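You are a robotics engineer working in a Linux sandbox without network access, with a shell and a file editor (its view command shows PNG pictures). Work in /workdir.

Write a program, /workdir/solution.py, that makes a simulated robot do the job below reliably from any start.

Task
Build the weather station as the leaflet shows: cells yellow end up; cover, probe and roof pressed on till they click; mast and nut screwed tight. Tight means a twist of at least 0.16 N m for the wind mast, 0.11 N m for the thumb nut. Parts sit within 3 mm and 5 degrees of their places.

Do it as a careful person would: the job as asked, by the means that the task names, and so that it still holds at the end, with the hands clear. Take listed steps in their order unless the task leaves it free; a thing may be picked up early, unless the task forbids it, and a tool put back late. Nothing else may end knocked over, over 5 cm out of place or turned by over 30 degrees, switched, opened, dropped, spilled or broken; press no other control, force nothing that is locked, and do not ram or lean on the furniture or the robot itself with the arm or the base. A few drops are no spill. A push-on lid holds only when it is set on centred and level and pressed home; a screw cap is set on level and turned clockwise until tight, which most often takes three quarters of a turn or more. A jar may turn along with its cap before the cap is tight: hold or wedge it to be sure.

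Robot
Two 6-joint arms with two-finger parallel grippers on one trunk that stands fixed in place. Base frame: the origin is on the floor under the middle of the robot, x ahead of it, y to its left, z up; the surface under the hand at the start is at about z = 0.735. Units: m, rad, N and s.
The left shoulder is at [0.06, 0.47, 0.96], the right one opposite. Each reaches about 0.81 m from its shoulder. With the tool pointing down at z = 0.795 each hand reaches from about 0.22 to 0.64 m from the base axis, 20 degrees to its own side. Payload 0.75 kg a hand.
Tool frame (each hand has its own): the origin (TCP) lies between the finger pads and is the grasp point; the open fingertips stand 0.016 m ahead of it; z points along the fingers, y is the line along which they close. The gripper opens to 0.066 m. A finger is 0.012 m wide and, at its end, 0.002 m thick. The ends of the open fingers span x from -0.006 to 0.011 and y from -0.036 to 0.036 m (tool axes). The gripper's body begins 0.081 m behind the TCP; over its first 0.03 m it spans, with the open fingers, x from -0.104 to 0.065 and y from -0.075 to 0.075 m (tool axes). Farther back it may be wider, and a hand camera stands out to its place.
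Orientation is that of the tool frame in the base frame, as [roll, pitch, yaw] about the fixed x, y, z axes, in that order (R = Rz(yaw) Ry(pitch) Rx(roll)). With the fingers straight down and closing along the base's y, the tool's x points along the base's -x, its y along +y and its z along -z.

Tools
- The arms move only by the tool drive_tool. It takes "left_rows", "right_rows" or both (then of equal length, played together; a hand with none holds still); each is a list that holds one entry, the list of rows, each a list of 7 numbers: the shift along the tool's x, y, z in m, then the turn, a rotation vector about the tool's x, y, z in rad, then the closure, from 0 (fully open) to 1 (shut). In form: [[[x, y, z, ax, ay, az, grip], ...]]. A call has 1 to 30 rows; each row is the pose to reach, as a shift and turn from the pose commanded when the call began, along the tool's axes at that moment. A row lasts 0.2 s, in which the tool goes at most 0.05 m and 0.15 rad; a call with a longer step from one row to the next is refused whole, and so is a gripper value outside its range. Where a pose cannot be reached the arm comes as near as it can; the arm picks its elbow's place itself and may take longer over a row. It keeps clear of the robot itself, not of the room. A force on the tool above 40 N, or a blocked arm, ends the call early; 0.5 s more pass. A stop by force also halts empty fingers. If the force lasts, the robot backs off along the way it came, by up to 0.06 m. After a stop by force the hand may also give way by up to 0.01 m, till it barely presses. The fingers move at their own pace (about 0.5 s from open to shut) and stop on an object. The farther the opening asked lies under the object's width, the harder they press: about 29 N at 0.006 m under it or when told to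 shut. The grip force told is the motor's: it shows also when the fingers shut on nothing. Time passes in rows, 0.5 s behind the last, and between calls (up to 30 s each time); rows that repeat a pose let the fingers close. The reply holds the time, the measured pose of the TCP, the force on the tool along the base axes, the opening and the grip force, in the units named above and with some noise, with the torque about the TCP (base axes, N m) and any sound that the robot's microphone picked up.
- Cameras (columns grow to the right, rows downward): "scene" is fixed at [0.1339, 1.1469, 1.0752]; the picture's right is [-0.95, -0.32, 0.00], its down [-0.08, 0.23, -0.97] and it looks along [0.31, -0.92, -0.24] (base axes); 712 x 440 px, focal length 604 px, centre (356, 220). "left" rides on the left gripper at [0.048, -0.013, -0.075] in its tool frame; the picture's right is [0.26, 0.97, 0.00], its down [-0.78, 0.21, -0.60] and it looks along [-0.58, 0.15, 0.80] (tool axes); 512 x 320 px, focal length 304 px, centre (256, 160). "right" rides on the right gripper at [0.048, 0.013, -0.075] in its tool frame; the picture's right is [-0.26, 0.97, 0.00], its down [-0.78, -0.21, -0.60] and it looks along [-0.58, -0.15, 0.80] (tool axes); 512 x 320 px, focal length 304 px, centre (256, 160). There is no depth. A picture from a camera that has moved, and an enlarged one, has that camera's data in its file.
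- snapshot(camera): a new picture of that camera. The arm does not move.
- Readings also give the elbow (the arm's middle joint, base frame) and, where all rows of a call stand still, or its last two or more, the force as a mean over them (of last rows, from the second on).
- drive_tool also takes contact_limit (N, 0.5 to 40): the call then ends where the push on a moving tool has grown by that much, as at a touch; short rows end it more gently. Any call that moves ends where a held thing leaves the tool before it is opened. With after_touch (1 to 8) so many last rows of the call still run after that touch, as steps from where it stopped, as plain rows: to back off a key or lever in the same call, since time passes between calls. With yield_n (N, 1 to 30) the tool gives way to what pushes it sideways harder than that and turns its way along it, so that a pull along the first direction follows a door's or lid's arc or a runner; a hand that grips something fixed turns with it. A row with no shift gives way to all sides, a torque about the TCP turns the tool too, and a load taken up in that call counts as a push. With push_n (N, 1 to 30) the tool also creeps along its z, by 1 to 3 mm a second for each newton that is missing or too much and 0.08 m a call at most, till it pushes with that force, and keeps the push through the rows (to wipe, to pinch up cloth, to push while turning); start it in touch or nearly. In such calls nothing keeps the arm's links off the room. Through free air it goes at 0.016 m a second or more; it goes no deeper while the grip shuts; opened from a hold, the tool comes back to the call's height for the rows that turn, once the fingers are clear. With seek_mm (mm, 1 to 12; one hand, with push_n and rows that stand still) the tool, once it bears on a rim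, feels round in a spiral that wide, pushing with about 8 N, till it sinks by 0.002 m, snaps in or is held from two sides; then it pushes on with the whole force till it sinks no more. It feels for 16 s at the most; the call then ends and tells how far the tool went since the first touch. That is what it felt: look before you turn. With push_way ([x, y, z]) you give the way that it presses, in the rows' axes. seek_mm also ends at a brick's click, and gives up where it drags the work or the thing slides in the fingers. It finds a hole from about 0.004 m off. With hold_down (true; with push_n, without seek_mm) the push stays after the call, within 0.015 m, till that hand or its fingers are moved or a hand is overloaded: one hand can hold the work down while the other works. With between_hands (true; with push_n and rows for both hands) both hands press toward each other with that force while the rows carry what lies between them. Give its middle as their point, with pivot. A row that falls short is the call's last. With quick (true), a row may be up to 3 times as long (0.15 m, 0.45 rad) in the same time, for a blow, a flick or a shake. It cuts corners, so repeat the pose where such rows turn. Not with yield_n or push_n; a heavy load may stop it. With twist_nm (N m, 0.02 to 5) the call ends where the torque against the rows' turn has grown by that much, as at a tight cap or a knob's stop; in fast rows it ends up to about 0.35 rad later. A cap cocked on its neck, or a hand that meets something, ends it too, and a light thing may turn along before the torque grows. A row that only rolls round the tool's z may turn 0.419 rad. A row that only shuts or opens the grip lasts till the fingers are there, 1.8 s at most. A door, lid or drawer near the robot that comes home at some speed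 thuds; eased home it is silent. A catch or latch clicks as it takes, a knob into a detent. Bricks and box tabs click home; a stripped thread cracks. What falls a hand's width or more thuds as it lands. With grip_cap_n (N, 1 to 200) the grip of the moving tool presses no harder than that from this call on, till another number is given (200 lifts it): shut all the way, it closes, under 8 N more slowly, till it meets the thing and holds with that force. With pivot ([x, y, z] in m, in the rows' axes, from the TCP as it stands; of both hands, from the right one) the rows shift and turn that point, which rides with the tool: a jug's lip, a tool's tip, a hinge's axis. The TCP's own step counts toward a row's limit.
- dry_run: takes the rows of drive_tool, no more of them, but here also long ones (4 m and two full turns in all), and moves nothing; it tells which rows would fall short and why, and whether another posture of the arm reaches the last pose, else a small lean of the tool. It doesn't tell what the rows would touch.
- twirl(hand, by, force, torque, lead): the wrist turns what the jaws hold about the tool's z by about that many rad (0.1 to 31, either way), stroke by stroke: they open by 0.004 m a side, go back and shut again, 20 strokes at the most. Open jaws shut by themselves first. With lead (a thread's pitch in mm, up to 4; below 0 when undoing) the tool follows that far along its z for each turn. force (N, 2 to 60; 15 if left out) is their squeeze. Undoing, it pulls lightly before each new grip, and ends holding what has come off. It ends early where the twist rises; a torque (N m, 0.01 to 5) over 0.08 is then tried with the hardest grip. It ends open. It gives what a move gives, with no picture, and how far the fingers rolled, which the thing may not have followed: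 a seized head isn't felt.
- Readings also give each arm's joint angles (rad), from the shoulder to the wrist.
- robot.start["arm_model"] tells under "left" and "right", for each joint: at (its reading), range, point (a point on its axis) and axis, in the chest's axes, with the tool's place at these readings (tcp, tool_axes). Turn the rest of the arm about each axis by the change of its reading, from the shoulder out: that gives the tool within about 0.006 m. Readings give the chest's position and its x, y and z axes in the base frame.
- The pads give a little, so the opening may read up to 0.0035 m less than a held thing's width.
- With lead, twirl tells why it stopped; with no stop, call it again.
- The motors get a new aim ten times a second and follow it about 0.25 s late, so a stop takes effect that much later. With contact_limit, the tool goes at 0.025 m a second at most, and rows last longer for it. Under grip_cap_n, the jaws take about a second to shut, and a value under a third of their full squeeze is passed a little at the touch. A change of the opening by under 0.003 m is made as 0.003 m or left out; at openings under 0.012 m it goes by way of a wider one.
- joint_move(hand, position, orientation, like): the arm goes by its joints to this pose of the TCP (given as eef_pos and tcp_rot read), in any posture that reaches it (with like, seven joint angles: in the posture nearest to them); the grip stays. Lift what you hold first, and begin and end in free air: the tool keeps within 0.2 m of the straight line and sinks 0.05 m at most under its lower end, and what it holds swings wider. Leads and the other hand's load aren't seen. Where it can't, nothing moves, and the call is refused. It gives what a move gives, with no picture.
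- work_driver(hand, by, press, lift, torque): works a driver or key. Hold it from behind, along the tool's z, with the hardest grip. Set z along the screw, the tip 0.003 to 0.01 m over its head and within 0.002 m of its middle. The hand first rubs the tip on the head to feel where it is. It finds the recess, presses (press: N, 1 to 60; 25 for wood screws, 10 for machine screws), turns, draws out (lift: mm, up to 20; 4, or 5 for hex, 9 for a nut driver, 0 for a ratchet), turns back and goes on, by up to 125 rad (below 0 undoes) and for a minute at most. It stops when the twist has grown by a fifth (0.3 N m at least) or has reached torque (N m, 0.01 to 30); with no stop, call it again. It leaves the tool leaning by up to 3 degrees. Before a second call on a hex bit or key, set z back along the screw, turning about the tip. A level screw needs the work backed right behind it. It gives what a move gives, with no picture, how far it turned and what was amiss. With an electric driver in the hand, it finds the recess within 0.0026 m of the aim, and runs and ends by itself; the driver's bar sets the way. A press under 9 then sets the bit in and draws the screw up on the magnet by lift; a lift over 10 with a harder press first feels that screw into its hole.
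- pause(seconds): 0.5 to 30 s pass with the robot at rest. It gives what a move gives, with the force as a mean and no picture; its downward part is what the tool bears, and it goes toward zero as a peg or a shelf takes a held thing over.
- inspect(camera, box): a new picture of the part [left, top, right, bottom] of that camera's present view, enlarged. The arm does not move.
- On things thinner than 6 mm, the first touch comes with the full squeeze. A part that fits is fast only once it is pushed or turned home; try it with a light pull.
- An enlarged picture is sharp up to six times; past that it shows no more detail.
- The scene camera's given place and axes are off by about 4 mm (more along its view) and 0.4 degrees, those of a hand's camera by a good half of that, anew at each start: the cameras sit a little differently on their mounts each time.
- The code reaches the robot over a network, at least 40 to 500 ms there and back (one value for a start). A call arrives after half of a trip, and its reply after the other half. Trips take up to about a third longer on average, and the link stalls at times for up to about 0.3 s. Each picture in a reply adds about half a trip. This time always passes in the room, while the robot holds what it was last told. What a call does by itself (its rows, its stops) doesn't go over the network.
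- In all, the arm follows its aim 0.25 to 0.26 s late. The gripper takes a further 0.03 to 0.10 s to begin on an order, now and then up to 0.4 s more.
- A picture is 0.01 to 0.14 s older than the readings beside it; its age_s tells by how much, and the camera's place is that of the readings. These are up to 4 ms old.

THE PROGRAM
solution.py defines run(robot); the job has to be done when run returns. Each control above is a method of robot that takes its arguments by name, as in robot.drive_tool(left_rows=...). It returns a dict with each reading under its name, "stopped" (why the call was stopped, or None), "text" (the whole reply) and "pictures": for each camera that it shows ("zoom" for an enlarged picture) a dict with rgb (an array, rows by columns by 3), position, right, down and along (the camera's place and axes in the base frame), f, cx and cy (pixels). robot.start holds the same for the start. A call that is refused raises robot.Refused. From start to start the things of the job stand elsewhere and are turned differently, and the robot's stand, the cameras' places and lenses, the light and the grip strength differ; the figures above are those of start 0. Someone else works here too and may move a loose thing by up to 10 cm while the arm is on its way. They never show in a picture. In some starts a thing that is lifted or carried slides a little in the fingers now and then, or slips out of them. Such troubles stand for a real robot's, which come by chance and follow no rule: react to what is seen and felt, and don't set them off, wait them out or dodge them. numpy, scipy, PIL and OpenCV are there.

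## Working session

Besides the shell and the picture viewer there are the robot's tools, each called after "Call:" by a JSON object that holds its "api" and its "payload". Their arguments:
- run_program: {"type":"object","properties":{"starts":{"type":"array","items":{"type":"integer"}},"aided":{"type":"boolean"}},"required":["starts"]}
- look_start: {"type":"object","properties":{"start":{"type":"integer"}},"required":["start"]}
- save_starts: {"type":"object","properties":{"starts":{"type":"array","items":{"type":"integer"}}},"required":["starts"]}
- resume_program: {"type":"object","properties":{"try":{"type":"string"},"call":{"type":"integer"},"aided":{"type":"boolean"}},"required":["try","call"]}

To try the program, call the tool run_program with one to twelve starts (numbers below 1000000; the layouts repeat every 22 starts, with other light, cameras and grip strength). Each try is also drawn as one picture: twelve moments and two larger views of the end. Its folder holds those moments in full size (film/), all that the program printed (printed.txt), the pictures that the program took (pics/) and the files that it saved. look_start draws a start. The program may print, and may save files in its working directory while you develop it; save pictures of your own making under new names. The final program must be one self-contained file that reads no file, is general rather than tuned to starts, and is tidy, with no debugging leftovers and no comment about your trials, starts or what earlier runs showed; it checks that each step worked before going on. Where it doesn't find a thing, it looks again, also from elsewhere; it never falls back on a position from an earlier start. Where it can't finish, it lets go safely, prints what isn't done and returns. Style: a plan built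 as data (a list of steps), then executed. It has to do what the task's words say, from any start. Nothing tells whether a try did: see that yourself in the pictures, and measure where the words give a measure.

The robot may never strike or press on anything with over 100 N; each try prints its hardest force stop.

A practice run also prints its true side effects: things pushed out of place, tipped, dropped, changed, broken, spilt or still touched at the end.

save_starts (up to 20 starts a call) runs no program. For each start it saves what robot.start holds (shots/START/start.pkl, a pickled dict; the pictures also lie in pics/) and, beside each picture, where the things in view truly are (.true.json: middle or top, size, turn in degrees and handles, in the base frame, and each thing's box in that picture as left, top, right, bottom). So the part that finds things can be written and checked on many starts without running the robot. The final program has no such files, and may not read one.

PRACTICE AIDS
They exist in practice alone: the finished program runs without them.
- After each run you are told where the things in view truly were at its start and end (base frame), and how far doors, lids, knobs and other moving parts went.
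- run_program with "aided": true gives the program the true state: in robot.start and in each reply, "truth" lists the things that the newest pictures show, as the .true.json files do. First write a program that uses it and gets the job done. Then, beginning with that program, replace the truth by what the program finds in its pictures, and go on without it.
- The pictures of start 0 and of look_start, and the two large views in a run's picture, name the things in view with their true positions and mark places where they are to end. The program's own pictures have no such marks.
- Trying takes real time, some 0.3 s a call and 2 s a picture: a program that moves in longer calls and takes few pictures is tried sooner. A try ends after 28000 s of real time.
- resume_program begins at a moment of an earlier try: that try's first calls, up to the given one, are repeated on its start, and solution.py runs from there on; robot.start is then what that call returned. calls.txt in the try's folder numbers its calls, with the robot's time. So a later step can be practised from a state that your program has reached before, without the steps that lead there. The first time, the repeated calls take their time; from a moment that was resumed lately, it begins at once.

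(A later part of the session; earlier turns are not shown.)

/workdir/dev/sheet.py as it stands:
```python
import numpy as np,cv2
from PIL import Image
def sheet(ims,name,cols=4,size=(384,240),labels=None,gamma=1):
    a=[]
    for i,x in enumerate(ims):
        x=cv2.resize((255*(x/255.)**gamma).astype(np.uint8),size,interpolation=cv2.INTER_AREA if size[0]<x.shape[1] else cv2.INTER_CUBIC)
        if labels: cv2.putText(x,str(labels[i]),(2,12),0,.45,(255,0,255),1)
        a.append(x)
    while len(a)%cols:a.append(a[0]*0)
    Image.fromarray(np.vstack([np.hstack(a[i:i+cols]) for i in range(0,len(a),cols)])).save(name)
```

Call:
{"api": "run_program", "payload": {"starts": [56,57,58,59,60,61,62,63,48,49,52,53]}}

```text
start 56: the program ran to its end; ended at 1938 s after 927 calls; force stops 0; side effects: none; picture: runs/043_start56/film.png
truly, at the start (base frame, m): penlight cell middle [0.506, 0.321, 0.769], turned -69.0 degrees; penlight cell middle [0.635, 0.478, 0.769], turned -152.0 degrees; shield louvre middle [0.408, 0.141, 0.75], turned -139.0 degrees; shield louvre middle [0.409, 0.41, 0.75], turned 91.0 degrees; shield louvre middle [0.385, 0.029, 0.749], turned 107.0 degrees; shield louvre middle [0.563, 0.346, 0.75], turned 100.0 degrees; rain tube middle [0.396, -0.13, 0.779], turned 155.0 degrees; rain funnel middle [0.58, -0.231, 0.76], turned -85.0 degrees; cup rotor middle [0.625, -0.36, 0.759], turned -104.0 degrees; spacer ring middle [0.523, -0.275, 0.748], turned 39.0 degrees; wind vane middle [0.645, -0.126, 0.764], turned -90.0 degrees; cell cover middle [0.639, 0.204, 0.758], turned 49.0 degrees; temperature probe middle [0.63, 0.265, 0.786], turned -90.0 degrees; shield roof middle [0.472, 0.519, 0.744], turned 8.0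 degrees; wind mast middle [0.54, -0.175, 0.834], turned -90.0 degrees; thumb nut middle [0.453, -0.041, 0.752], turned -130.0 degrees
truly, at the end (base frame, m): penlight cell middle [0.54, 0.094, 0.795], turned -56.0 degrees; penlight cell middle [0.54, 0.075, 0.795], turned 173.0 degrees; shield louvre middle [0.408, 0.141, 0.75], turned -139.0 degrees; shield louvre middle [0.409, 0.41, 0.75], turned 91.0 degrees; shield louvre middle [0.385, 0.029, 0.749], turned 107.0 degrees; shield louvre middle [0.563, 0.346, 0.75], turned 100.0 degrees; rain tube middle [0.396, -0.13, 0.779], turned 155.0 degrees; rain funnel middle [0.58, -0.231, 0.76], turned -85.0 degrees; cup rotor middle [0.625, -0.36, 0.759], turned -104.0 degrees; spacer ring middle [0.523, -0.275, 0.748], turned 39.0 degrees; wind vane middle [0.645, -0.126, 0.764], turned -90.0 degrees; cell cover middle [0.639, 0.204, 0.758], turned 49.0 degrees; temperature probe middle [0.63, 0.265, 0.786], turned -90.0 degrees; shield roof middle [0.472, 0.519, 0.744], turned 8.0 degrees; wind mast middle [0.54, -0.175, 0.834], turned -90.0 degrees; thumb nut middle [0.453, -0.041, 0.752], turned -130.0 degrees
cover: no hand can bring the cover to its place
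cover: no hand can bring the cover to its place
cover: no hand can bring the cover to its place
cover: no hand can bring the cover to its place
cover: no hand can bring the cover to its place
cover: no hand can bring the cover to its place
cover: no hand can bring the cover to its place
cover: no hand can bring the cover to its place
cover: no hand can bring the cover to its place
GAVE UP cover

start 57: the program ran to its end; ended at 3085 s after 1148 calls; force stops 0; side effects: none; picture: runs/043_start57/film.png
truly, at the start (base frame, m): penlight cell middle [0.662, 0.328, 0.769], turned 26.0 degrees; penlight cell middle [0.588, 0.547, 0.76], turned 76.0 degrees; shield louvre middle [0.641, 0.186, 0.75], turned 29.0 degrees; shield louvre middle [0.295, 0.473, 0.741], turned 114.0 degrees; shield louvre middle [0.388, 0.064, 0.75], turned 2.0 degrees; shield louvre middle [0.448, 0.232, 0.75], turned -32.0 degrees; rain tube middle [0.432, -0.068, 0.779], turned -113.0 degrees; rain funnel middle [0.357, -0.178, 0.753], turned 15.0 degrees; cup rotor middle [0.579, -0.346, 0.756], turned -107.0 degrees; spacer ring middle [0.59, -0.148, 0.748], turned 177.0 degrees; wind vane middle [0.645, -0.076, 0.764], turned -90.0 degrees; cell cover middle [0.54, 0.345, 0.758], turned -62.0 degrees; temperature probe middle [0.63, 0.315, 0.786], turned -90.0 degrees; shield roof middle [0.44, 0.57, 0.744], turned 78.0 degrees; wind mast middle [0.54, -0.125, 0.834], turned -90.0 degrees; thumb nut middle [0.508, -0.228, 0.752], turned 67.0 degrees
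truly, at the end (base frame, m): shield louvre middle [0.539, 0.211, 0.801], turned -134.0 degrees; shield louvre middle [0.539, 0.211, 0.827], turned -88.0 degrees; shield louvre middle [0.539, 0.211, 0.814], turned 160.0 degrees; shield louvre middle [0.539, 0.211, 0.788], turned 72.0 degrees; rain tube middle [0.537, -0.009, 0.805], turned -72.0 degrees; rain funnel middle [0.537, -0.008, 0.845], turned -159.0 degrees; cup rotor middle [0.55, 0.072, 0.885], turned 28.0 degrees; spacer ring middle [0.538, 0.066, 0.904], turned 150.0 degrees; wind vane middle [0.537, 0.06, 0.928], turned -104.0 degrees; cell cover middle [0.539, 0.136, 0.798], turned 90.0 degrees; shield roof middle [0.539, 0.211, 0.844], turned 180.0 degrees; wind mast middle [0.538, 0.066, 0.856], turned -135.0 degrees; thumb nut middle [0.538, 0.066, 0.941], turned 162.0 degrees
ALL DONE

start 58: the program ran to its end; ended at 3060 s after 1252 calls; force stops 0; side effects: none; picture: runs/043_start58/film.png
truly, at the start (base frame, m): penlight cell middle [0.357, 0.191, 0.742], turned 90.0 degrees; penlight cell middle [0.569, 0.26, 0.769], turned -165.0 degrees; shield louvre middle [0.404, -0.103, 0.75], turned -93.0 degrees; shield louvre middle [0.323, 0.267, 0.741], turned -68.0 degrees; shield louvre middle [0.584, 0.324, 0.75], turned 129.0 degrees; shield louvre middle [0.578, 0.417, 0.741], turned -179.0 degrees; rain tube middle [0.428, -0.229, 0.779], turned 134.0 degrees; rain funnel middle [0.429, -0.296, 0.76], turned 10.0 degrees; cup rotor middle [0.618, -0.442, 0.759], turned 45.0 degrees; spacer ring middle [0.483, -0.393, 0.748], turned -156.0 degrees; wind vane middle [0.645, -0.226, 0.764], turned -90.0 degrees; cell cover middle [0.701, 0.26, 0.756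], turned 96.0 degrees; temperature probe middle [0.63, 0.165, 0.786], turned -90.0 degrees; shield roof middle [0.453, 0.194, 0.753], turned 156.0 degrees; wind mast middle [0.54, -0.275, 0.834], turned -90.0 degrees; thumb nut middle [0.455, -0.472, 0.752], turned 157.0 degrees
truly, at the end (base frame, m): shield louvre middle [0.539, 0.061, 0.788], turned -90.0 degrees; shield louvre middle [0.539, 0.061, 0.814], turned 36.0 degrees; shield louvre middle [0.539, 0.061, 0.801], turned 140.0 degrees; shield louvre middle [0.539, 0.061, 0.827], turned -149.0 degrees; rain tube middle [0.54, -0.159, 0.805], turned 19.0 degrees; rain funnel middle [0.541, -0.159, 0.845], turned 142.0 degrees; cup rotor middle [0.552, -0.086, 0.885], turned -8.0 degrees; spacer ring middle [0.539, -0.084, 0.904], turned -34.0 degrees; wind vane middle [0.535, -0.088, 0.928], turned -139.0 degrees; cell cover middle [0.539, -0.014, 0.798], turned 89.0 degrees; shield roof middle [0.539, 0.061, 0.844], turned 92.0 degrees; wind mast middle [0.54, -0.084, 0.856], turned -127.0 degrees; thumb nut middle [0.54, -0.084, 0.941], turned 132.0 degrees
ALL DONE

start 59: the program ran to its end; ended at 4990 s after 2530 calls; force stops 1, the hardest at 40 N; side effects: none; picture: runs/043_start59/film.png
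truly, at the start (base frame, m): penlight cell middle [0.522, 0.187, 0.769], turned 76.0 degrees; penlight cell middle [0.6, 0.498, 0.76], turned 84.0 degrees; shield louvre middle [0.605, 0.403, 0.75], turned 90.0 degrees; shield louvre middle [0.474, 0.33, 0.75], turned 106.0 degrees; shield louvre middle [0.467, 0.111, 0.75], turned -36.0 degrees; shield louvre middle [0.745, 0.476, 0.749], turned 135.0 degrees; rain tube middle [0.62, -0.263, 0.779], turned 65.0 degrees; rain funnel middle [0.475, -0.234, 0.76], turned -71.0 degrees; cup rotor middle [0.726, -0.348, 0.759], turned -85.0 degrees; spacer ring middle [0.476, -0.333, 0.748], turned 152.0 degrees; wind vane middle [0.453, -0.062, 0.764], turned -12.0 degrees; cell cover middle [0.562, 0.282, 0.758], turned 151.0 degrees; temperature probe middle [0.68, 0.265, 0.786], turned -90.0 degrees; shield roof middle [0.535, 0.477, 0.753], turned -168.0 degrees; wind mast middle [0.59, -0.175, 0.834], turned -90.0 degrees; thumb nut middle [0.597, -0.419, 0.743], turned 135.0 degrees
truly, at the end (base frame, m): shield louvre middle [0.589, 0.146, 0.814], turned 106.0 degrees; shield louvre middle [0.589, 0.146, 0.801], turned -168.0 degrees; shield louvre middle [0.59, 0.146, 0.788], turned -107.0 degrees; shield louvre middle [0.589, 0.146, 0.827], turned 34.0 degrees; rain tube middle [0.584, -0.073, 0.805], turned 35.0 degrees; rain funnel middle [0.583, -0.073, 0.845], turned -153.0 degrees; cup rotor middle [0.599, -0.003, 0.885], turned -18.0 degrees; spacer ring middle [0.586, 0.001, 0.904], turned 86.0 degrees; wind vane middle [0.591, -0.002, 0.928], turned -40.0 degrees; cell cover middle [0.588, 0.071, 0.798], turned 89.0 degrees; shield roof middle [0.588, 0.146, 0.844], turned 35.0 degrees;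 wind mast middle [0.586, 0.001, 0.856], turned -118.0 degrees; thumb nut middle [0.586, 0.001, 0.942], turned 143.0 degrees
nut: the left arm fell short: stopped in row 14 (left hand): the force on the tool passed its limit at 40 N (the readings are from after the stop); the commanded pose is now the measured one
nut: the nut is nowhere to be seen
nut: the nut is nowhere to be seen
nut: the nut is nowhere to be seen
nut: the nut is nowhere to be seen
nut: the nut is nowhere to be seen
nut: the nut is nowhere to be seen
nut: the nut is nowhere to be seen
GAVE UP nut

start 60: the program ran to its end; ended at 3897 s after 1771 calls; force stops 0; side effects: none; picture: runs/043_start60/film.png
truly, at the start (base frame, m): penlight cell middle [0.529, 0.261, 0.769], turned 137.0 degrees; penlight cell middle [0.538, 0.357, 0.769], turned 121.0 degrees; shield louvre middle [0.626, 0.334, 0.75], turned -175.0 degrees; shield louvre middle [0.478, 0.336, 0.75], turned -82.0 degrees; shield louvre middle [0.498, -0.007, 0.75], turned 18.0 degrees; shield louvre middle [0.629, 0.235, 0.75], turned -175.0 degrees; rain tube middle [0.461, 0.096, 0.779], turned 95.0 degrees; rain funnel middle [0.456, -0.115, 0.76], turned -63.0 degrees; cup rotor middle [0.745, -0.42, 0.759], turned -56.0 degrees; spacer ring middle [0.507, -0.334, 0.748], turned 69.0 degrees; wind vane middle [0.695, -0.176, 0.764], turned -90.0 degrees; cell cover middle [0.738, 0.453, 0.754], turned 72.0 degrees; temperature probe middle [0.68, 0.215, 0.786], turned -90.0 degrees; shield roof middle [0.627, 0.455, 0.749], turned 12.0 degrees; wind mast middle [0.59, -0.225, 0.834], turned -90.0 degrees; thumb nut middle [0.465, -0.407, 0.752], turned 135.0 degrees
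truly, at the end (base frame, m): shield louvre middle [0.592, 0.111, 0.814], turned -162.0 degrees; shield louvre middle [0.592, 0.11, 0.827], turned 33.0 degrees; shield louvre middle [0.592, 0.111, 0.801], turned 33.0 degrees; shield louvre middle [0.592, 0.111, 0.788], turned 118.0 degrees; rain tube middle [0.592, -0.109, 0.805], turned 48.0 degrees; rain funnel middle [0.592, -0.108, 0.845], turned -8.0 degrees; cup rotor middle [0.603, -0.028, 0.885], turned 27.0 degrees; spacer ring middle [0.591, -0.034, 0.904], turned -180.0 degrees; wind vane middle [0.59, -0.04, 0.928], turned -97.0 degrees; cell cover middle [0.592, 0.036, 0.798], turned 90.0 degrees; shield roof middle [0.592, 0.111, 0.844], turned -110.0 degrees; wind mast middle [0.592, -0.034, 0.856], turned -144.0 degrees; thumb nut middle [0.592, -0.034, 0.941], turned -144.0 degrees
vane: the vane is not where it was
vane: the vane is not where it was
vane: the vane is not where it was
vane: no hand can bring the vane to its place
vane: no hand can bring the vane to its place
ALL DONE

start 61: the program ran to its end; ended at 5466 s after 2451 calls; force stops 0; side effects: none; picture: runs/043_start61/film.png
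truly, at the start (base frame, m): penlight cell middle [0.475, 0.082, 0.769], turned -12.0 degrees; penlight cell middle [0.418, 0.329, 0.769], turned -119.0 degrees; shield louvre middle [0.511, 0.482, 0.75], turned -66.0 degrees; shield louvre middle [0.403, 0.405, 0.75], turned 124.0 degrees; shield louvre middle [0.559, 0.387, 0.75], turned 104.0 degrees; shield louvre middle [0.392, 0.165, 0.75], turned -113.0 degrees; rain tube middle [0.396, -0.085, 0.779], turned -164.0 degrees; rain funnel middle [0.553, -0.407, 0.751], turned 82.0 degrees; cup rotor middle [0.678, -0.367, 0.759], turned -49.0 degrees; spacer ring middle [0.602, -0.215, 0.748], turned -94.0 degrees; wind vane middle [0.645, -0.126, 0.764], turned -90.0 degrees; cell cover middle [0.439, 0.236, 0.758], turned -153.0 degrees; temperature probe middle [0.63, 0.265, 0.786], turned -90.0 degrees; shield roof middle [0.638, 0.568, 0.744], turned -178.0 degrees; wind mast middle [0.54, -0.175, 0.834], turned -90.0 degrees; thumb nut middle [0.459, -0.298, 0.752], turned -121.0 degrees
truly, at the end (base frame, m): shield louvre middle [0.543, 0.161, 0.827], turned 140.0 degrees; shield louvre middle [0.543, 0.161, 0.814], turned -3.0 degrees; shield louvre middle [0.542, 0.161, 0.801], turned 17.0 degrees; shield louvre middle [0.542, 0.161, 0.788], turned -62.0 degrees; rain tube middle [0.54, -0.059, 0.805], turned -102.0 degrees; rain funnel middle [0.539, -0.059, 0.845], turned -176.0 degrees; cup rotor middle [0.549, 0.025, 0.885], turned 43.0 degrees; spacer ring middle [0.54, 0.017, 0.904], turned -107.0 degrees; wind vane middle [0.646, -0.126, 0.764], turned -90.0 degrees; cell cover middle [0.541, 0.086, 0.798], turned 90.0 degrees; shield roof middle [0.542, 0.161, 0.845], turned 157.0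 degrees; wind mast middle [0.54, 0.016, 0.856], turned -121.0 degrees; thumb nut middle [0.46, -0.298, 0.752], turned -121.0 degrees
cover: the cover does not go in
cover: the cover does not go in
cover: the cover does not go in
vane: no hand can bring the vane to its place
vane: the vane is not where it was
vane: no hand can bring the vane to its place
vane: no hand can bring the vane to its place
vane: no hand can bring the vane to its place
vane: no hand can bring the vane to its place
vane: no hand can bring the vane to its place
vane: no hand can bring the vane to its place
vane: the vane is not where it was
GAVE UP vane

start 62: the program ran to its end; ended at 4811 s after 2274 calls; force stops 0; side effects: none; picture: runs/043_start62/film.png
truly, at the start (base frame, m): penlight cell middle [0.392, 0.2, 0.769], turned -52.0 degrees; penlight cell middle [0.657, 0.507, 0.742], turned -180.0 degrees; shield louvre middle [0.493, 0.354, 0.75], turned 2.0 degrees; shield louvre middle [0.284, 0.359, 0.741], turned 32.0 degrees; shield louvre middle [0.435, 0.116, 0.75], turned 173.0 degrees; shield louvre middle [0.579, 0.348, 0.75], turned -101.0 degrees; rain tube middle [0.354, -0.019, 0.752], turned 85.0 degrees; rain funnel middle [0.445, -0.25, 0.76], turned -90.0 degrees; cup rotor middle [0.67, -0.326, 0.759], turned -122.0 degrees; spacer ring middle [0.59, -0.21, 0.748], turned 18.0 degrees; wind vane middle [0.645, -0.126, 0.764], turned -90.0 degrees; cell cover middle [0.555, 0.274, 0.758], turned -88.0 degrees; temperature probe middle [0.63, 0.265, 0.786], turned -90.0 degrees; shield roof middle [0.487, 0.484, 0.753], turned 30.0 degrees; wind mast middle [0.54, -0.175, 0.834], turned -90.0 degrees; thumb nut middle [0.517, -0.415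, 0.743], turned 9.0 degrees
truly, at the end (base frame, m): shield louvre middle [0.541, 0.159, 0.814], turned 95.0 degrees; shield louvre middle [0.541, 0.159, 0.827], turned 109.0 degrees; shield louvre middle [0.541, 0.16, 0.788], turned 65.0 degrees; shield louvre middle [0.541, 0.159, 0.801], turned -155.0 degrees; rain tube middle [0.541, -0.06, 0.805], turned 163.0 degrees; rain funnel middle [0.427, -0.22, 0.76], turned -91.0 degrees; cup rotor middle [0.67, -0.326, 0.759], turned -122.0 degrees; spacer ring middle [0.59, -0.21, 0.748], turned 18.0 degrees; wind vane middle [0.645, -0.126, 0.764], turned -90.0 degrees; cell cover middle [0.541, 0.085, 0.798], turned 90.0 degrees; shield roof middle [0.541, 0.16, 0.844], turned -115.0 degrees; wind mast middle [0.54, -0.175, 0.834], turned -90.0 degrees; thumb nut middle [0.517, -0.415, 0.743], turned 9.0 degrees
funnel: the funnel does not go in
funnel: the funnel does not go in
funnel: the funnel does not go in
funnel: the funnel does not go in
funnel: the funnel does not go in
funnel: the funnel does not go in
funnel: the funnel does not go in
funnel: the funnel does not go in
funnel: the funnel does not go in
GAVE UP funnel

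start 63: the program ran to its end; ended at 2796 s after 1194 calls; force stops 0; side effects: none; picture: runs/043_start63/film.png
truly, at the start (base frame, m): penlight cell middle [0.392, 0.277, 0.769], turned -47.0 degrees; penlight cell middle [0.666, 0.429, 0.769], turned -165.0 degrees; shield louvre middle [0.395, 0.11, 0.75], turned 84.0 degrees; shield louvre middle [0.447, 0.414, 0.75], turned -95.0 degrees; shield louvre middle [0.684, 0.371, 0.75], turned -115.0 degrees; shield louvre middle [0.383, 0.204, 0.749], turned 145.0 degrees; rain tube middle [0.509, -0.27, 0.779], turned -5.0 degrees; rain funnel middle [0.403, -0.08, 0.76], turned 10.0 degrees; cup rotor middle [0.697, -0.339, 0.759], turned -23.0 degrees; spacer ring middle [0.491, -0.139, 0.748], turned 139.0 degrees; wind vane middle [0.645, -0.126, 0.764], turned -90.0 degrees; cell cover middle [0.468, 0.205, 0.758], turned 94.0 degrees; temperature probe middle [0.63, 0.265, 0.786], turned -90.0 degrees; shield roof middle [0.53, 0.519, 0.744], turned -114.0 degrees; wind mast middle [0.54, -0.175, 0.834], turned -90.0 degrees; thumb nut middle [0.42, -0.374, 0.752], turned -2.0 degrees
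truly, at the end (base frame, m): shield louvre middle [0.54, 0.16, 0.788], turned 118.0 degrees; shield louvre middle [0.54, 0.16, 0.827], turned 96.0 degrees; shield louvre middle [0.54, 0.16, 0.814], turned -131.0 degrees; shield louvre middle [0.54, 0.16, 0.801], turned -141.0 degrees; rain tube middle [0.54, -0.059, 0.805], turned -65.0 degrees; rain funnel middle [0.54, -0.059, 0.845], turned -66.0 degrees; cup rotor middle [0.549, 0.006, 0.885], turned -41.0 degrees; spacer ring middle [0.539, 0.015, 0.904], turned -161.0 degrees; wind vane middle [0.539, 0.009, 0.928], turned -96.0 degrees; cell cover middle [0.54, 0.085, 0.798], turned 91.0 degrees; shield roof middle [0.54, 0.16, 0.844], turned -36.0 degrees; wind mast middle [0.539, 0.015, 0.856], turned 8.0 degrees; thumb nut middle [0.539, 0.015, 0.941], turned -104.0 degrees
ALL DONE

start 48: the program ran to its end; ended at 4338 s after 1877 calls; force stops 0; side effects: none; picture: runs/043_start48/film.png
truly, at the start (base frame, m): penlight cell middle [0.485, 0.273, 0.769], turned 28.0 degrees; penlight cell middle [0.587, 0.407, 0.769], turned -37.0 degrees; shield louvre middle [0.547, 0.329, 0.75], turned -29.0 degrees; shield louvre middle [0.292, 0.334, 0.741], turned 93.0 degrees; shield louvre middle [0.696, 0.394, 0.749], turned 1.0 degrees; shield louvre middle [0.694, 0.512, 0.741], turned -90.0 degrees; rain tube middle [0.463, -0.415, 0.77], turned 144.0 degrees; rain funnel middle [0.439, 0.023, 0.76], turned -65.0 degrees; cup rotor middle [0.674, -0.363, 0.759], turned 34.0 degrees; spacer ring middle [0.476, -0.308, 0.748], turned -170.0 degrees; wind vane middle [0.641, 0.072, 0.764], turned 86.0 degrees; cell cover middle [0.53, 0.519, 0.749], turned -121.0 degrees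; temperature probe middle [0.63, 0.265, 0.786], turned -90.0 degrees; shield roof middle [0.526, 0.417, 0.753], turned 148.0 degrees; wind mast middle [0.54, -0.175, 0.834], turned -90.0 degrees; thumb nut middle [0.548, -0.319, 0.752], turned -66.0 degrees
truly, at the end (base frame, m): shield louvre middle [0.537, 0.158, 0.788], turned -22.0 degrees; shield louvre middle [0.537, 0.158, 0.814], turned 165.0 degrees; shield louvre middle [0.537, 0.159, 0.801], turned -84.0 degrees; shield louvre middle [0.536, 0.159, 0.827], turned 145.0 degrees; rain tube middle [0.541, -0.061, 0.805], turned 61.0 degrees; rain funnel middle [0.541, -0.06, 0.845], turned -75.0 degrees; cup rotor middle [0.551, 0.021, 0.885], turned 31.0 degrees; spacer ring middle [0.54, 0.014, 0.904], turned -84.0 degrees; wind vane middle [0.537, 0.019, 0.928], turned 114.0 degrees; cell cover middle [0.538, 0.084, 0.798], turned 92.0 degrees; shield roof middle [0.536, 0.159, 0.844], turned -151.0 degrees; wind mast middle [0.539, 0.014, 0.856], turned -10.0 degrees; thumb nut middle [0.539, 0.014, 0.941], turned -89.0 degrees
cover: the cover is not in its place
tube: the tube is not where it was
tube: the tube is not where it was
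ALL DONE

start 49: the program ran to its end; ended at 3156 s after 1214 calls; force stops 0; side effects: none; picture: runs/043_start49/film.png
truly, at the start (base frame, m): penlight cell middle [0.52, 0.297, 0.769], turned -45.0 degrees; penlight cell middle [0.61, 0.319, 0.769], turned -119.0 degrees; shield louvre middle [0.454, -0.026, 0.75], turned -3.0 degrees; shield louvre middle [0.323, 0.23, 0.741], turned -53.0 degrees; shield louvre middle [0.449, 0.204, 0.75], turned -173.0 degrees; shield louvre middle [0.423, 0.095, 0.75], turned -174.0 degrees; rain tube middle [0.449, -0.428, 0.779], turned 109.0 degrees; rain funnel middle [0.393, -0.151, 0.76], turned 64.0 degrees; cup rotor middle [0.543, -0.478, 0.759], turned 3.0 degrees; spacer ring middle [0.586, -0.273, 0.748], turned -60.0 degrees; wind vane middle [0.636, -0.065, 0.764], turned 81.0 degrees; cell cover middle [0.627, 0.377, 0.758], turned -27.0 degrees; temperature probe middle [0.63, 0.165, 0.786], turned -90.0 degrees; shield roof middle [0.54, 0.374, 0.753], turned -92.0 degrees; wind mast middle [0.54, -0.275, 0.834], turned -90.0 degrees; thumb nut middle [0.392, -0.258, 0.752], turned 130.0 degrees
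truly, at the end (base frame, m): shield louvre middle [0.541, 0.06, 0.788], turned -30.0 degrees; shield louvre middle [0.541, 0.06, 0.827], turned 74.0 degrees; shield louvre middle [0.541, 0.06, 0.814], turned -94.0 degrees; shield louvre middle [0.541, 0.06, 0.801], turned 139.0 degrees; rain tube middle [0.541, -0.16, 0.805], turned 12.0 degrees; rain funnel middle [0.541, -0.16, 0.845], turned -72.0 degrees; cup rotor middle [0.554, -0.087, 0.885], turned -9.0 degrees; spacer ring middle [0.54, -0.085, 0.904], turned -27.0 degrees; wind vane middle [0.54, -0.079, 0.928], turned 97.0 degrees; cell cover middle [0.541, -0.015, 0.798], turned 91.0 degrees; shield roof middle [0.541, 0.06, 0.844], turned -165.0 degrees; wind mast middle [0.54, -0.085, 0.856], turned 2.0 degrees; thumb nut middle [0.54, -0.085, 0.941], turned -87.0 degrees
ALL DONE

start 52: the program ran to its end; ended at 4146 s after 1556 calls; force stops 0; side effects: none; picture: runs/043_start52/film.png
truly, at the start (base frame, m): penlight cell middle [0.43, 0.253, 0.769], turned 114.0 degrees; penlight cell middle [0.59, 0.397, 0.769], turned -95.0 degrees; shield louvre middle [0.499, 0.471, 0.75], turned -7.0 degrees; shield louvre middle [0.392, 0.373, 0.75], turned 107.0 degrees; shield louvre middle [0.684, 0.504, 0.746], turned 178.0 degrees; shield louvre middle [0.694, 0.376, 0.75], turned 161.0 degrees; rain tube middle [0.442, -0.128, 0.779], turned 31.0 degrees; rain funnel middle [0.541, -0.244, 0.76], turned 75.0 degrees; cup rotor middle [0.462, -0.419, 0.752], turned -138.0 degrees; spacer ring middle [0.416, -0.191, 0.748], turned -125.0 degrees; wind vane middle [0.634, 0.037, 0.764], turned 79.0 degrees; cell cover middle [0.585, 0.51, 0.754], turned 157.0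 degrees; temperature probe middle [0.63, 0.265, 0.786], turned -90.0 degrees; shield roof middle [0.526, 0.26, 0.753], turned -112.0 degrees; wind mast middle [0.54, -0.175, 0.834], turned -90.0 degrees; thumb nut middle [0.456, -0.289, 0.752], turned 54.0 degrees
truly, at the end (base frame, m): shield louvre middle [0.537, 0.172, 0.814], turned 148.0 degrees; shield louvre middle [0.537, 0.172, 0.788], turned -74.0 degrees; shield louvre middle [0.537, 0.172, 0.827], turned 47.0 degrees; shield louvre middle [0.537, 0.172, 0.801], turned 88.0 degrees; rain tube middle [0.543, -0.047, 0.805], turned 95.0 degrees; rain funnel middle [0.543, -0.046, 0.845], turned 3.0 degrees; cup rotor middle [0.551, 0.02, 0.885], turned -34.0 degrees; spacer ring middle [0.541, 0.028, 0.904], turned -48.0 degrees; wind vane middle [0.542, 0.034, 0.928], turned 77.0 degrees; cell cover middle [0.539, 0.098, 0.798], turned 92.0 degrees; shield roof middle [0.536, 0.173, 0.844], turned -131.0 degrees; wind mast middle [0.541, 0.028, 0.856], turned -120.0 degrees; thumb nut middle [0.541, 0.028, 0.941], turned 20.0 degrees
roof: the roof is not where it was
ALL DONE

start 53: the program ran to its end; ended at 3289 s after 1616 calls; force stops 0; side effects: none; picture: runs/043_start53/film.png
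truly, at the start (base frame, m): penlight cell middle [0.594, 0.364, 0.769], turned -168.0 degrees; penlight cell middle [0.567, 0.556, 0.76], turned 43.0 degrees; shield louvre middle [0.401, 0.282, 0.75], turned 49.0 degrees; shield louvre middle [0.321, 0.447, 0.741], turned 107.0 degrees; shield louvre middle [0.626, 0.068, 0.75], turned -4.0 degrees; shield louvre middle [0.518, 0.402, 0.75], turned 46.0 degrees; rain tube middle [0.602, -0.362, 0.77], turned -51.0 degrees; rain funnel middle [0.632, -0.13, 0.76], turned 115.0 degrees; cup rotor middle [0.678, -0.239, 0.759], turned 80.0 degrees; wind vane middle [0.417, 0.067, 0.764], turned 124.0 degrees; cell cover middle [0.678, 0.52, 0.758], turned -120.0 degrees; temperature probe middle [0.63, 0.315, 0.786], turned -90.0 degrees; shield roof middle [0.463, 0.522, 0.753], turned -156.0 degrees; wind mast middle [0.54, -0.125, 0.834], turned -90.0 degrees; thumb nut middle [0.469, -0.21, 0.752], turned -122.0 degrees; weather station base middle [0.54, 0.1, 0.774], turned -90.0 degrees
truly, at the end (base frame, m): shield louvre middle [0.514, 0.198, 0.788], turned -105.0 degrees; shield louvre middle [0.515, 0.197, 0.827], turned 160.0 degrees; shield louvre middle [0.514, 0.197, 0.814], turned 30.0 degrees; shield louvre middle [0.514, 0.197, 0.801], turned -132.0 degrees; rain tube middle [0.544, -0.02, 0.805], turned 12.0 degrees; rain funnel middle [0.588, -0.105, 0.76], turned 113.0 degrees; cup rotor middle [0.679, -0.239, 0.759], turned 80.0 degrees; spacer ring middle [0.459, -0.347, 0.739], turned 21.0 degrees; wind vane middle [0.417, 0.066, 0.764], turned 124.0 degrees; cell cover middle [0.524, 0.123, 0.798], turned 98.0 degrees; shield roof middle [0.515, 0.197, 0.844], turned 39.0 degrees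; wind mast middle [0.541, -0.126, 0.834], turned -90.0 degrees; thumb nut middle [0.47, -0.211, 0.752], turned -122.0 degrees
cell: the left arm fell short: stopped in row 7 (left hand): the held thing left the tool; the commanded pose is now the measured one
funnel: the funnel is not where it was
funnel: no hand can bring the funnel to its place
funnel: no hand can bring the funnel to its place
funnel: no hand can bring the funnel to its place
funnel: no hand can bring the funnel to its place
funnel: no hand can bring the funnel to its place
funnel: no hand can bring the funnel to its place
funnel: no hand can bring the funnel to its place
funnel: no hand can bring the funnel to its place
GAVE UP funnel
```

```bash
cd /workdir
for s in 56 53; do echo "== $s"; grep -E "^####|TROUBLE|^stock|shut in|aside|^swing|drag|^examine (cover|funnel)" runs/043_start$s/log.txt | cut -c1-190 | head -60; done
```

```text
== 56
#### step 0 cell
stock 16 {} []
#### step 1 cell
#### step 2 cover
examine cover (0.9743589743589743, 152) 0.95 [-0.5 -0.4 -0.3]mm [ 0.4 -0.5  0.6]deg [647.2 199.1 758.8] 90.03
TROUBLE cover no hand can bring the cover to its place
stock 14 {} [('vane', np.float64(0.34))]
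examine cover (0.9025974025974026, 139) 0.88 [-0.2 -0.4 -0.5]mm [ 0.4 -0.8  0.4]deg [647.5 199.1 758.6] 89.98
TROUBLE cover no hand can bring the cover to its place
stock 14 {} []
examine cover (0.967948717948718, 151) 0.94 [-0.3 -0.  -0.3]mm [ 1.  -1.2  0.8]deg [647.3 199.3 758.9] 90.02
TROUBLE cover no hand can bring the cover to its place
stock 14 {} [('vane', np.float64(0.34))]
examine cover (1.0, 157) 0.97 [-0.4 -0.3 -0.3]mm [ 0.4 -0.7  0.3]deg [647.1 198.9 758.8] 90.01
TROUBLE cover no hand can bring the cover to its place
stock 14 {} [('vane', 0.3)]
examine cover (0.9935483870967742, 154) 0.96 [-0.1 -0.  -0.8]mm [ 0.7 -1.5  0.2]deg [647.1 199.1 759. ] 90.02
TROUBLE cover no hand can bring the cover to its place
stock 14 {} [('vane', np.float64(0.43))]
examine cover (0.9423076923076923, 147) 0.92 [-0.7 -0.  -0. ]mm [ 1.1 -1.2  0.8]deg [647.2 199.2 758.8] 90.00
TROUBLE cover no hand can bring the cover to its place
stock 14 {} []
examine cover (0.9935483870967742, 154) 0.96 [-0.1  0.1 -0.7]mm [ 0.1 -0.9  0.1]deg [647.2 199.1 758.9] 90.03
TROUBLE cover no hand can bring the cover to its place
stock 14 {} [('vane', np.float64(0.39))]
examine cover (0.959731543624161, 143) 0.93 [-0.4 -0.3 -0.5]mm [ 0.5 -0.8  0.3]deg [647.2 199.  758.6] 89.99
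TROUBLE cover no hand can bring the cover to its place
stock 14 {} [('vane', np.float64(0.38))]
examine cover (1.0, 151) 0.97 [-0.8  0.2 -0.1]mm [ 0.4 -1.   0.4]deg [647.  199.2 758.9] 90.02
TROUBLE cover no hand can bring the cover to its place
== 53
#### step 0 cell
stock 16 {} [('cell', np.float64(0.47)), ('cell', np.float64(0.39))]
shut in louvre inf 4.14 temp socket
swing temp socket left 10.00 0.09 [-40.9  -5.9   0. ]mm [ 0. -0. 16.]deg
  drag [ -8.6 -11.    0.6]mm [-0.1  0.1 -1. ]deg [0. 0. 0.] [16.8 -7.3 -6.9] 29.20
  drag [ -8.1 -10.8   0.6]mm [-0.3  0.4 -1. ]deg [-6.7 -8.5  0. ] [11.5  0.8 -6.8] 29.20
  drag [-2.5 -7.2  0.4]mm [-0.8  0.4 -2.4]deg [-12.9 -16.9   0. ] [10.8  2.  -4. ] 29.20
  drag [-2.9 -7.   0.4]mm [-1.2 -0.1 -2.6]deg [-15.  -22.8   0. ] [-12.2  21.4   7.8] 29.20
  drag [-3.  -6.9  0.5]mm [-1.5 -0.3 -2.6]deg [-17.4 -28.7   0. ] [-6.8 18.2  9.3] 29.20
  drag [-2.8 -6.7  0.5]mm [-1.4 -0.1 -2.6]deg [-19.9 -30.    0. ] [11.2  5.9 -1.6] 29.20
  drag [5.8 2.6 0.6]mm [-0.9 -0.  -3. ]deg [-22.3 -30.    0. ] [11.4  0.9 -6.8] 29.20
stock 16 {} [('cell', np.float64(0.47)), ('cell', np.float64(0.36))]
shut in louvre inf 1.90 None
aside louvre left Style(tilt=0.6981317007977318, roll=0, span=52, low=2, azimuth=None, along=None, endwise=False) 1.90 [0.3  0.2  0.74]
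swing temp socket left 10.00 0.08 [43.2 12.6  0.1]mm [  0.    0.  -19.2]deg
  drag [14.7 17.2  1.8]mm [-0.1 -1.   2. ]deg [0. 0. 0.] [-22.2   8.9   5.9] 26.70
TROUBLE cell the left arm fell short: stopped in row 7 (left hand): the held thing left the tool; the commanded pose is now the measured one
stock 16 {} [('cell', np.float64(0.45)), ('cell', np.float64(0.34))]
#### step 1 cell
#### step 2 cover
examine cover (0.9629629629629629, 156) 0.93 [ 0.6 -0.9  1.4]mm [ 1.9 -1.1  0.5]deg [682.5 519.2 759.9] 89.66
#### step 3 probe
  drag [0.1 0.6 0.2]mm [0.2 0.3 0.1]deg [0. 0. 0.] [12.5 -9.5 -2. ] 12.80
#### step 4 louvre
#### step 5 louvre
#### step 6 louvre
#### step 7 louvre
#### step 8 roof
  drag [-0.2 -0.6  0.1]mm [0.1 0.  0.2]deg [0. 0. 0.] [-15.6  11.    1.8] 50.20
#### step 9 tube
#### step 10 funnel
examine funnel (0.8113207547169812, 129) 0.74 [0.7 0.1 0.8]mm [ 0.4 -0.5 -0.7]deg [ 638.7 -130.8  761.1] 0.01
TROUBLE funnel the funnel is not where it was
stock 6 {} []
examine funnel (0.8421052631578947, 128) 0.75 [-0.1 -0.2  1.1]mm [-0.1 -0.5 -0.3]deg [ 593.7 -105.9  761.3] 0.05
TROUBLE funnel no hand can bring the funnel to its place
stock 6 {} []
examine funnel (0.7848101265822784, 124) 0.70 [-0.   0.1  1.1]mm [-0.1 -0.1 -0.3]deg [ 594.3 -105.5  761.2] 0.03
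TROUBLE funnel no hand can bring the funnel to its place
stock 6 {} []
examine funnel (0.9210526315789473, 140) 0.83 [-0.4 -1.   1.4]mm [-1.2 -0.6 -2.2]deg [ 593.3 -106.1  761.6] 0.09
TROUBLE funnel no hand can bring the funnel to its place
stock 6 {} []
examine funnel (0.5723270440251572, 91) 0.50 [ 1.  -0.3  0.3]mm [-0.8 -0.9 -3.2]deg [ 594.7 -105.7  760.4] 0.03
TROUBLE funnel no hand can bring the funnel to its place
stock 6 {} []
examine funnel (0.9473684210526315, 144) 0.85 [ 0.4 -0.5  1.3]mm [-1.1 -0.9 -2.3]deg [ 593.8 -105.7  761.3] 0.05
TROUBLE funnel no hand can bring the funnel to its place
stock 6 {} []
examine funnel (0.9139072847682119, 138) 0.81 [-0.4 -0.6  1.6]mm [-0.7 -1.   1.7]deg [ 593.3 -106.   761.5] 0.09
TROUBLE funnel no hand can bring the funnel to its place
stock 6 {} []
examine funnel (0.9503105590062112, 153) 0.84 [-0.3 -0.4  1.5]mm [ 0.2 -0.9 -0.7]deg [ 593.4 -106.2  761.7] 0.07
TROUBLE funnel no hand can bring the funnel to its place
stock 6 {} []
examine funnel (0.94375, 151) 0.85 [-0.1 -0.8  1.5]mm [-1.6 -1.2 -1.5]deg [ 593.6 -105.7  761.5] 0.06
TROUBLE funnel no hand can bring the funnel to its place
```

View /workdir/runs/043_start53/film.png

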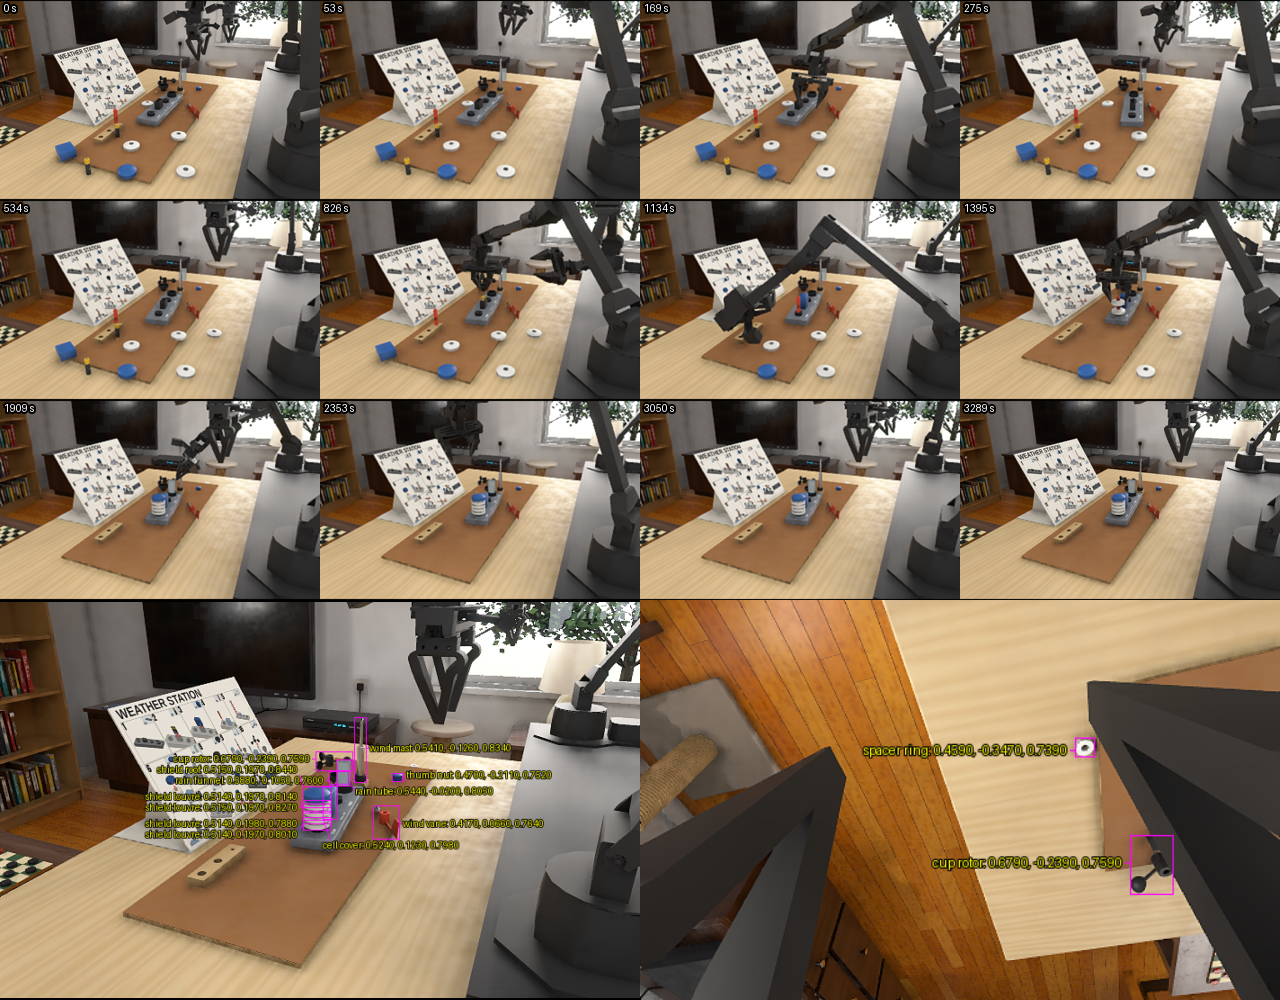

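```bash
cd /workdir && for s in 61 60; do echo "== $s"; awk '/step 14/,0' runs/043_start$s/log.txt | grep -vE "swoop|  low|trials" | cut -c1-190 | head -42; done; cat dev/plan2.py dev/lib.py | head -90
```

```text
== 61
#### step 14 vane
examine vane (0.5211267605633803, 74) 0.37 [ 0.8  3.5 -1.5]mm [-2.2 -7.1 -1.6]deg [ 664.7 -124.   755.8] 77.64
TROUBLE vane no hand can bring the vane to its place
base [0.12, 0.64]
stock 2 {} [('vane', np.float64(0.38))]
== checkpoint 1809 stock real=5756 cpu=251 sim=4206
examine vane (0.4222222222222222, 57) 0.23 [ 0.9  3.  -1.6]mm [ -1.7 -10.4  -1.7]deg [ 665.9 -124.2  755.4] 76.04
TROUBLE vane the vane is not where it was
base [0.13, 0.62]
stock 2 {} [('vane', np.float64(0.36))]
== checkpoint 1901 stock real=5921 cpu=266 sim=4383
examine vane (0.49645390070921985, 70) 0.35 [-0.6  1.2  0. ]mm [-0.5 -8.1 -0.6]deg [ 664.9 -124.1  755.8] 77.08
TROUBLE vane no hand can bring the vane to its place
base [0.11, 0.68]
stock 2 {} [('vane', np.float64(0.38))]
== checkpoint 1991 stock real=6079 cpu=278 sim=4556
examine vane (0.5579710144927537, 77) 0.39 [ 1.6  0.8 -2.6]mm [-3.  -9.9 -3.1]deg [ 664.8 -124.3  756.1] 76.82
TROUBLE vane no hand can bring the vane to its place
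base [0.15, 0.64]
stock 2 {} [('vane', np.float64(0.4))]
== checkpoint 2081 stock real=6238 cpu=291 sim=4730
examine vane (0.5035460992907801, 71) 0.35 [-0.5  2.  -0.7]mm [  1.9 -11.5   1.7]deg [ 664.9 -124.1  755.6] 77.49
TROUBLE vane no hand can bring the vane to its place
base [0.12, 0.62]
stock 2 {} [('vane', np.float64(0.34))]
== checkpoint 2172 stock real=6401 cpu=306 sim=4904
examine vane (0.5642857142857143, 79) 0.40 [ 0.1  0.3 -0.9]mm [-3.3 -4.2 -2.7]deg [ 664.7 -124.1  755.8] 78.28
TROUBLE vane no hand can bring the vane to its place
base [0.15, 0.66]
stock 2 {} [('vane', np.float64(0.34))]
== checkpoint 2263 stock real=6565 cpu=322 sim=5074
examine vane (0.44285714285714284, 62) 0.28 [ 1.6 -0.2 -2.2]mm [-4.4 -8.  -3.9]deg [ 665.2 -124.2  756. ] 77.80
TROUBLE vane no hand can bring the vane to its place
base [0.16, 0.62]
stock 2 {} [('vane', np.float64(0.44))]
== checkpoint 2352 stock real=6723 cpu=335 sim=5251
examine vane (0.4411764705882353, 60) 0.25 [ 1.7  2.6 -2.8]mm [ -0.5 -10.9  -0.7]deg [ 665.9 -124.3  755.3] 76.97
TROUBLE vane no hand can bring the vane to its place
base [0.12, 0.64]
stock 2 {} [('vane', np.float64(0.34))]
== checkpoint 2444 stock real=6884 cpu=350 sim=5430
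examine vane (0.44525547445255476, 61) 0.25 [ 1.8  2.4 -2.4]mm [-0.7 -9.1 -0.8]deg [ 665.8 -124.   755.3] 76.72
== 60
#### step 14 vane
examine vane (0.4028776978417266, 56) 0.24 [ 1.6  0.4 -2.6]mm [ 0.8 -7.7  0.5]deg [ 707.5 -169.5  756.7] 75.83
TROUBLE vane the vane is not where it was
base [0.12, 0.86]
stock 2 {} []
== checkpoint 1137 stock real=3602 cpu=144 sim=2632
examine vane (0.43795620437956206, 60) 0.25 [ 1.1  1.4 -3. ]mm [  2.9 -10.3   2.3]deg [ 708.  -169.5  756.3] 75.76
TROUBLE vane the vane is not where it was
base [0.12, 0.85]
stock 2 {} []
== checkpoint 1229 stock real=3747 cpu=164 sim=2799
examine vane (0.42424242424242425, 56) 0.24 [ 3.3  3.5 -5.3]mm [ 3.2 -6.6  2.6]deg [ 711.1 -167.1  751.1] 84.15
TROUBLE vane the vane is not where it was
base [0.17, 0.84]
stock 2 {} [('vane', np.float64(0.45))]
== checkpoint 1319 stock real=3884 cpu=183 sim=2951
examine vane (0.6028368794326241, 85) 0.53 [ 0.3  1.9 -0.8]mm [-2.2 -2.  -1.8]deg [ 709.  -169.5  754.7] 81.30
TROUBLE vane no hand can bring the vane to its place
base [0.13, 0.85]
stock 2 {} [('vane', np.float64(0.43))]
== checkpoint 1409 stock real=4018 cpu=201 sim=3108
examine vane (0.49264705882352944, 67) 0.31 [ 2.2  0.9 -3.5]mm [-2.2 -5.8 -1.7]deg [ 711.1 -169.1  753.1] 78.56
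TROUBLE vane no hand can bring the vane to its place
base [0.12, 0.85]
stock 2 {} [('vane', 0.43)]
== checkpoint 1500 stock real=4156 cpu=218 sim=3273
examine vane (0.5073529411764706, 69) 0.32 [-0.8  0.6  0.4]mm [2.2 2.1 2.1]deg [ 695.2 -159.5  765.9] 1.60
hold right 44.00 Style(tilt=0.767944870877505, roll=0, span=22, low=14, azimuth=None, along=None, endwise=False) 2.08 direct
pre (0.625, 35) 0.48 [-0.2 -0.4 -0.6]mm [-0.1 -0.   0.1]deg
shut 20.90 22 [-0.2 -0.9 -0.3]mm [-0.1  0.1 -0.3]deg
  track 0.70 (0.7198275862068966, 167) base [-0.9 -0.9 -0. ]mm [ 0.  -0.   0.5]deg slips [0.7 0.1] [0.6 0.7] [-2.4 -0.2]
measure (0.47715736040609136, 94) 0.22 (0.7413793103448276, 172) in hand [-0.5 -2.6  0.2]mm [1.7 0.5 0.3]deg open False
aligned True [-0.1 -0.4 35.2]
lowered True False [ 1.2  0.7 -0.7]
  track 0.78 (0.8025751072961373, 187) base [ 1.4  0.9 -0. ]mm [ 0.  -0.  -0.5]deg slips [-0.1  0. ] [ 1.1 -0.2]
 0.01 0.01 0.01 0.01 0.01 0.  ]
check vane 0.73 [-0.2 -0.3 -0.3] 0.29
== checkpoint 1550 done vane real=4361 cpu=229 sim=3412
#### step 15 nut
examine nut (1.0, 175) 0.95 [-0.5  1.  -0.2]mm [0.4 2.2 8.5]deg [ 467.4 -402.2  752.1] 0.02
hold right 48.00 Style(tilt=0.8377580409572782, roll=0, span=26, low=2.5, azimuth=None, along=None, endwise=False) 1.47 direct
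pre (0.9885057471264368, 86) 0.88 [ 0.3 -1.3 -0.2]mm [0.1 0.1 0. ]deg
exec(open('dev/lib.py').read())
import copy,re
def first(run):
    return load(min(glob.glob(f'runs/{run}/ck*.pkl'),key=lambda f:int(re.findall(r'ck(\d+)',f)[0])))
def pick_cost(b,th): s=Site(th,b.rooms(th));return cheapest_way(s,s,[])[0]/2
if sys.argv[0].endswith('plan2.py'):
  for run in sys.argv[2:]:
    b=first(run);out=[];t0=time.time();now={id(t):pick_cost(b,t) for t in b.loose}
    for step in PLAN:
        S=b.seat(step);c=[t for t in b.loose if t.kind==step.part]
        if not c: out.append(step.part+' MISSING');b.built.append(Thing(step.part,S));continue
        th=max(c,key=lambda t:norm(t.middle-S[:3,3]));rooms=b.rooms(th)
        start=Site(th,rooms);goal=Site(th.at(S),rooms,step.travel*MM+HOVER,float(sys.argv[1])*DEG*bool(step.twists),True)
        p=cheapest_way(start,start,[])[0]/2;g=cheapest_way(goal,goal,[])[0]/2;d=cheapest_way(start,goal,[])[0]
        if d>3: out.append(f'{step.part}{np.round(th.middle[:2],2)} now {now[id(th)]:.1f} then {p:.1f} goal {g:.1f} direct {d:.1f} via {cheapest_way(start,goal,b.stages(th,rooms))[0]:.1f}')
        th.T=S;b.loose.remove(th);b.built.append(th)
    print(run,f'{time.time()-t0:.0f}s',np.round(b.base.T[:2,3],2),'\n    '+'\n    '.join(out),flush=True)
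import sys,glob,pickle,time;sys.path.insert(0,'dev')
from PIL import ImageDraw
from sheet import *
for f in sorted(glob.glob('src/*.py')):exec(compile(open(f).read(),f,'exec'))
exec(compile(open('dev/harness.py').read(),'harness','exec'))
def draw(v,ths,scene=None,g=.6): return overlay(v,ths,scene or ths,g)
def kind_of(t): return t['name'].split()[-1]
def load(p): return restore(pickle.load(open(p,'rb')),None)
def layout(st):
    b=load('runs/013_start1/ck83.pkl')
    if st in(1,3): return load(f'runs/013_start{st}/ck83.pkl')
    V,m,bs,tr=pickle.load(open(f'dev/v{st}.pkl','rb'));b.mat.T=m;b.base.T=bs
    for f in b.fixtures:f.T=m
    b.loose=[Thing(k,T) for k,T in pickle.load(open(f'dev/f{st}.pkl','rb'))];return b
def kept(p):
    vs,ts,n=pickle.load(open(p,'rb'));V=[]
    for png,f,c,T,free,g in vs:
        v=View(cv2.imdecode(png,1),f,c,T);v.free=np.unpackbits(free)[:v.free.size].reshape(v.free.shape)>0;v.gain=g;V.append(v)
    S=[Thing(k,T,hand_shape(abs(w)) if k=='hand' else LIMB if k=='limb' else None) for k,T,w in ts];return V,S[:n],S
class A:pass
def stream(p):
    with open(p,'rb') as f:
        while f.peek(1):yield pickle.load(f)
```

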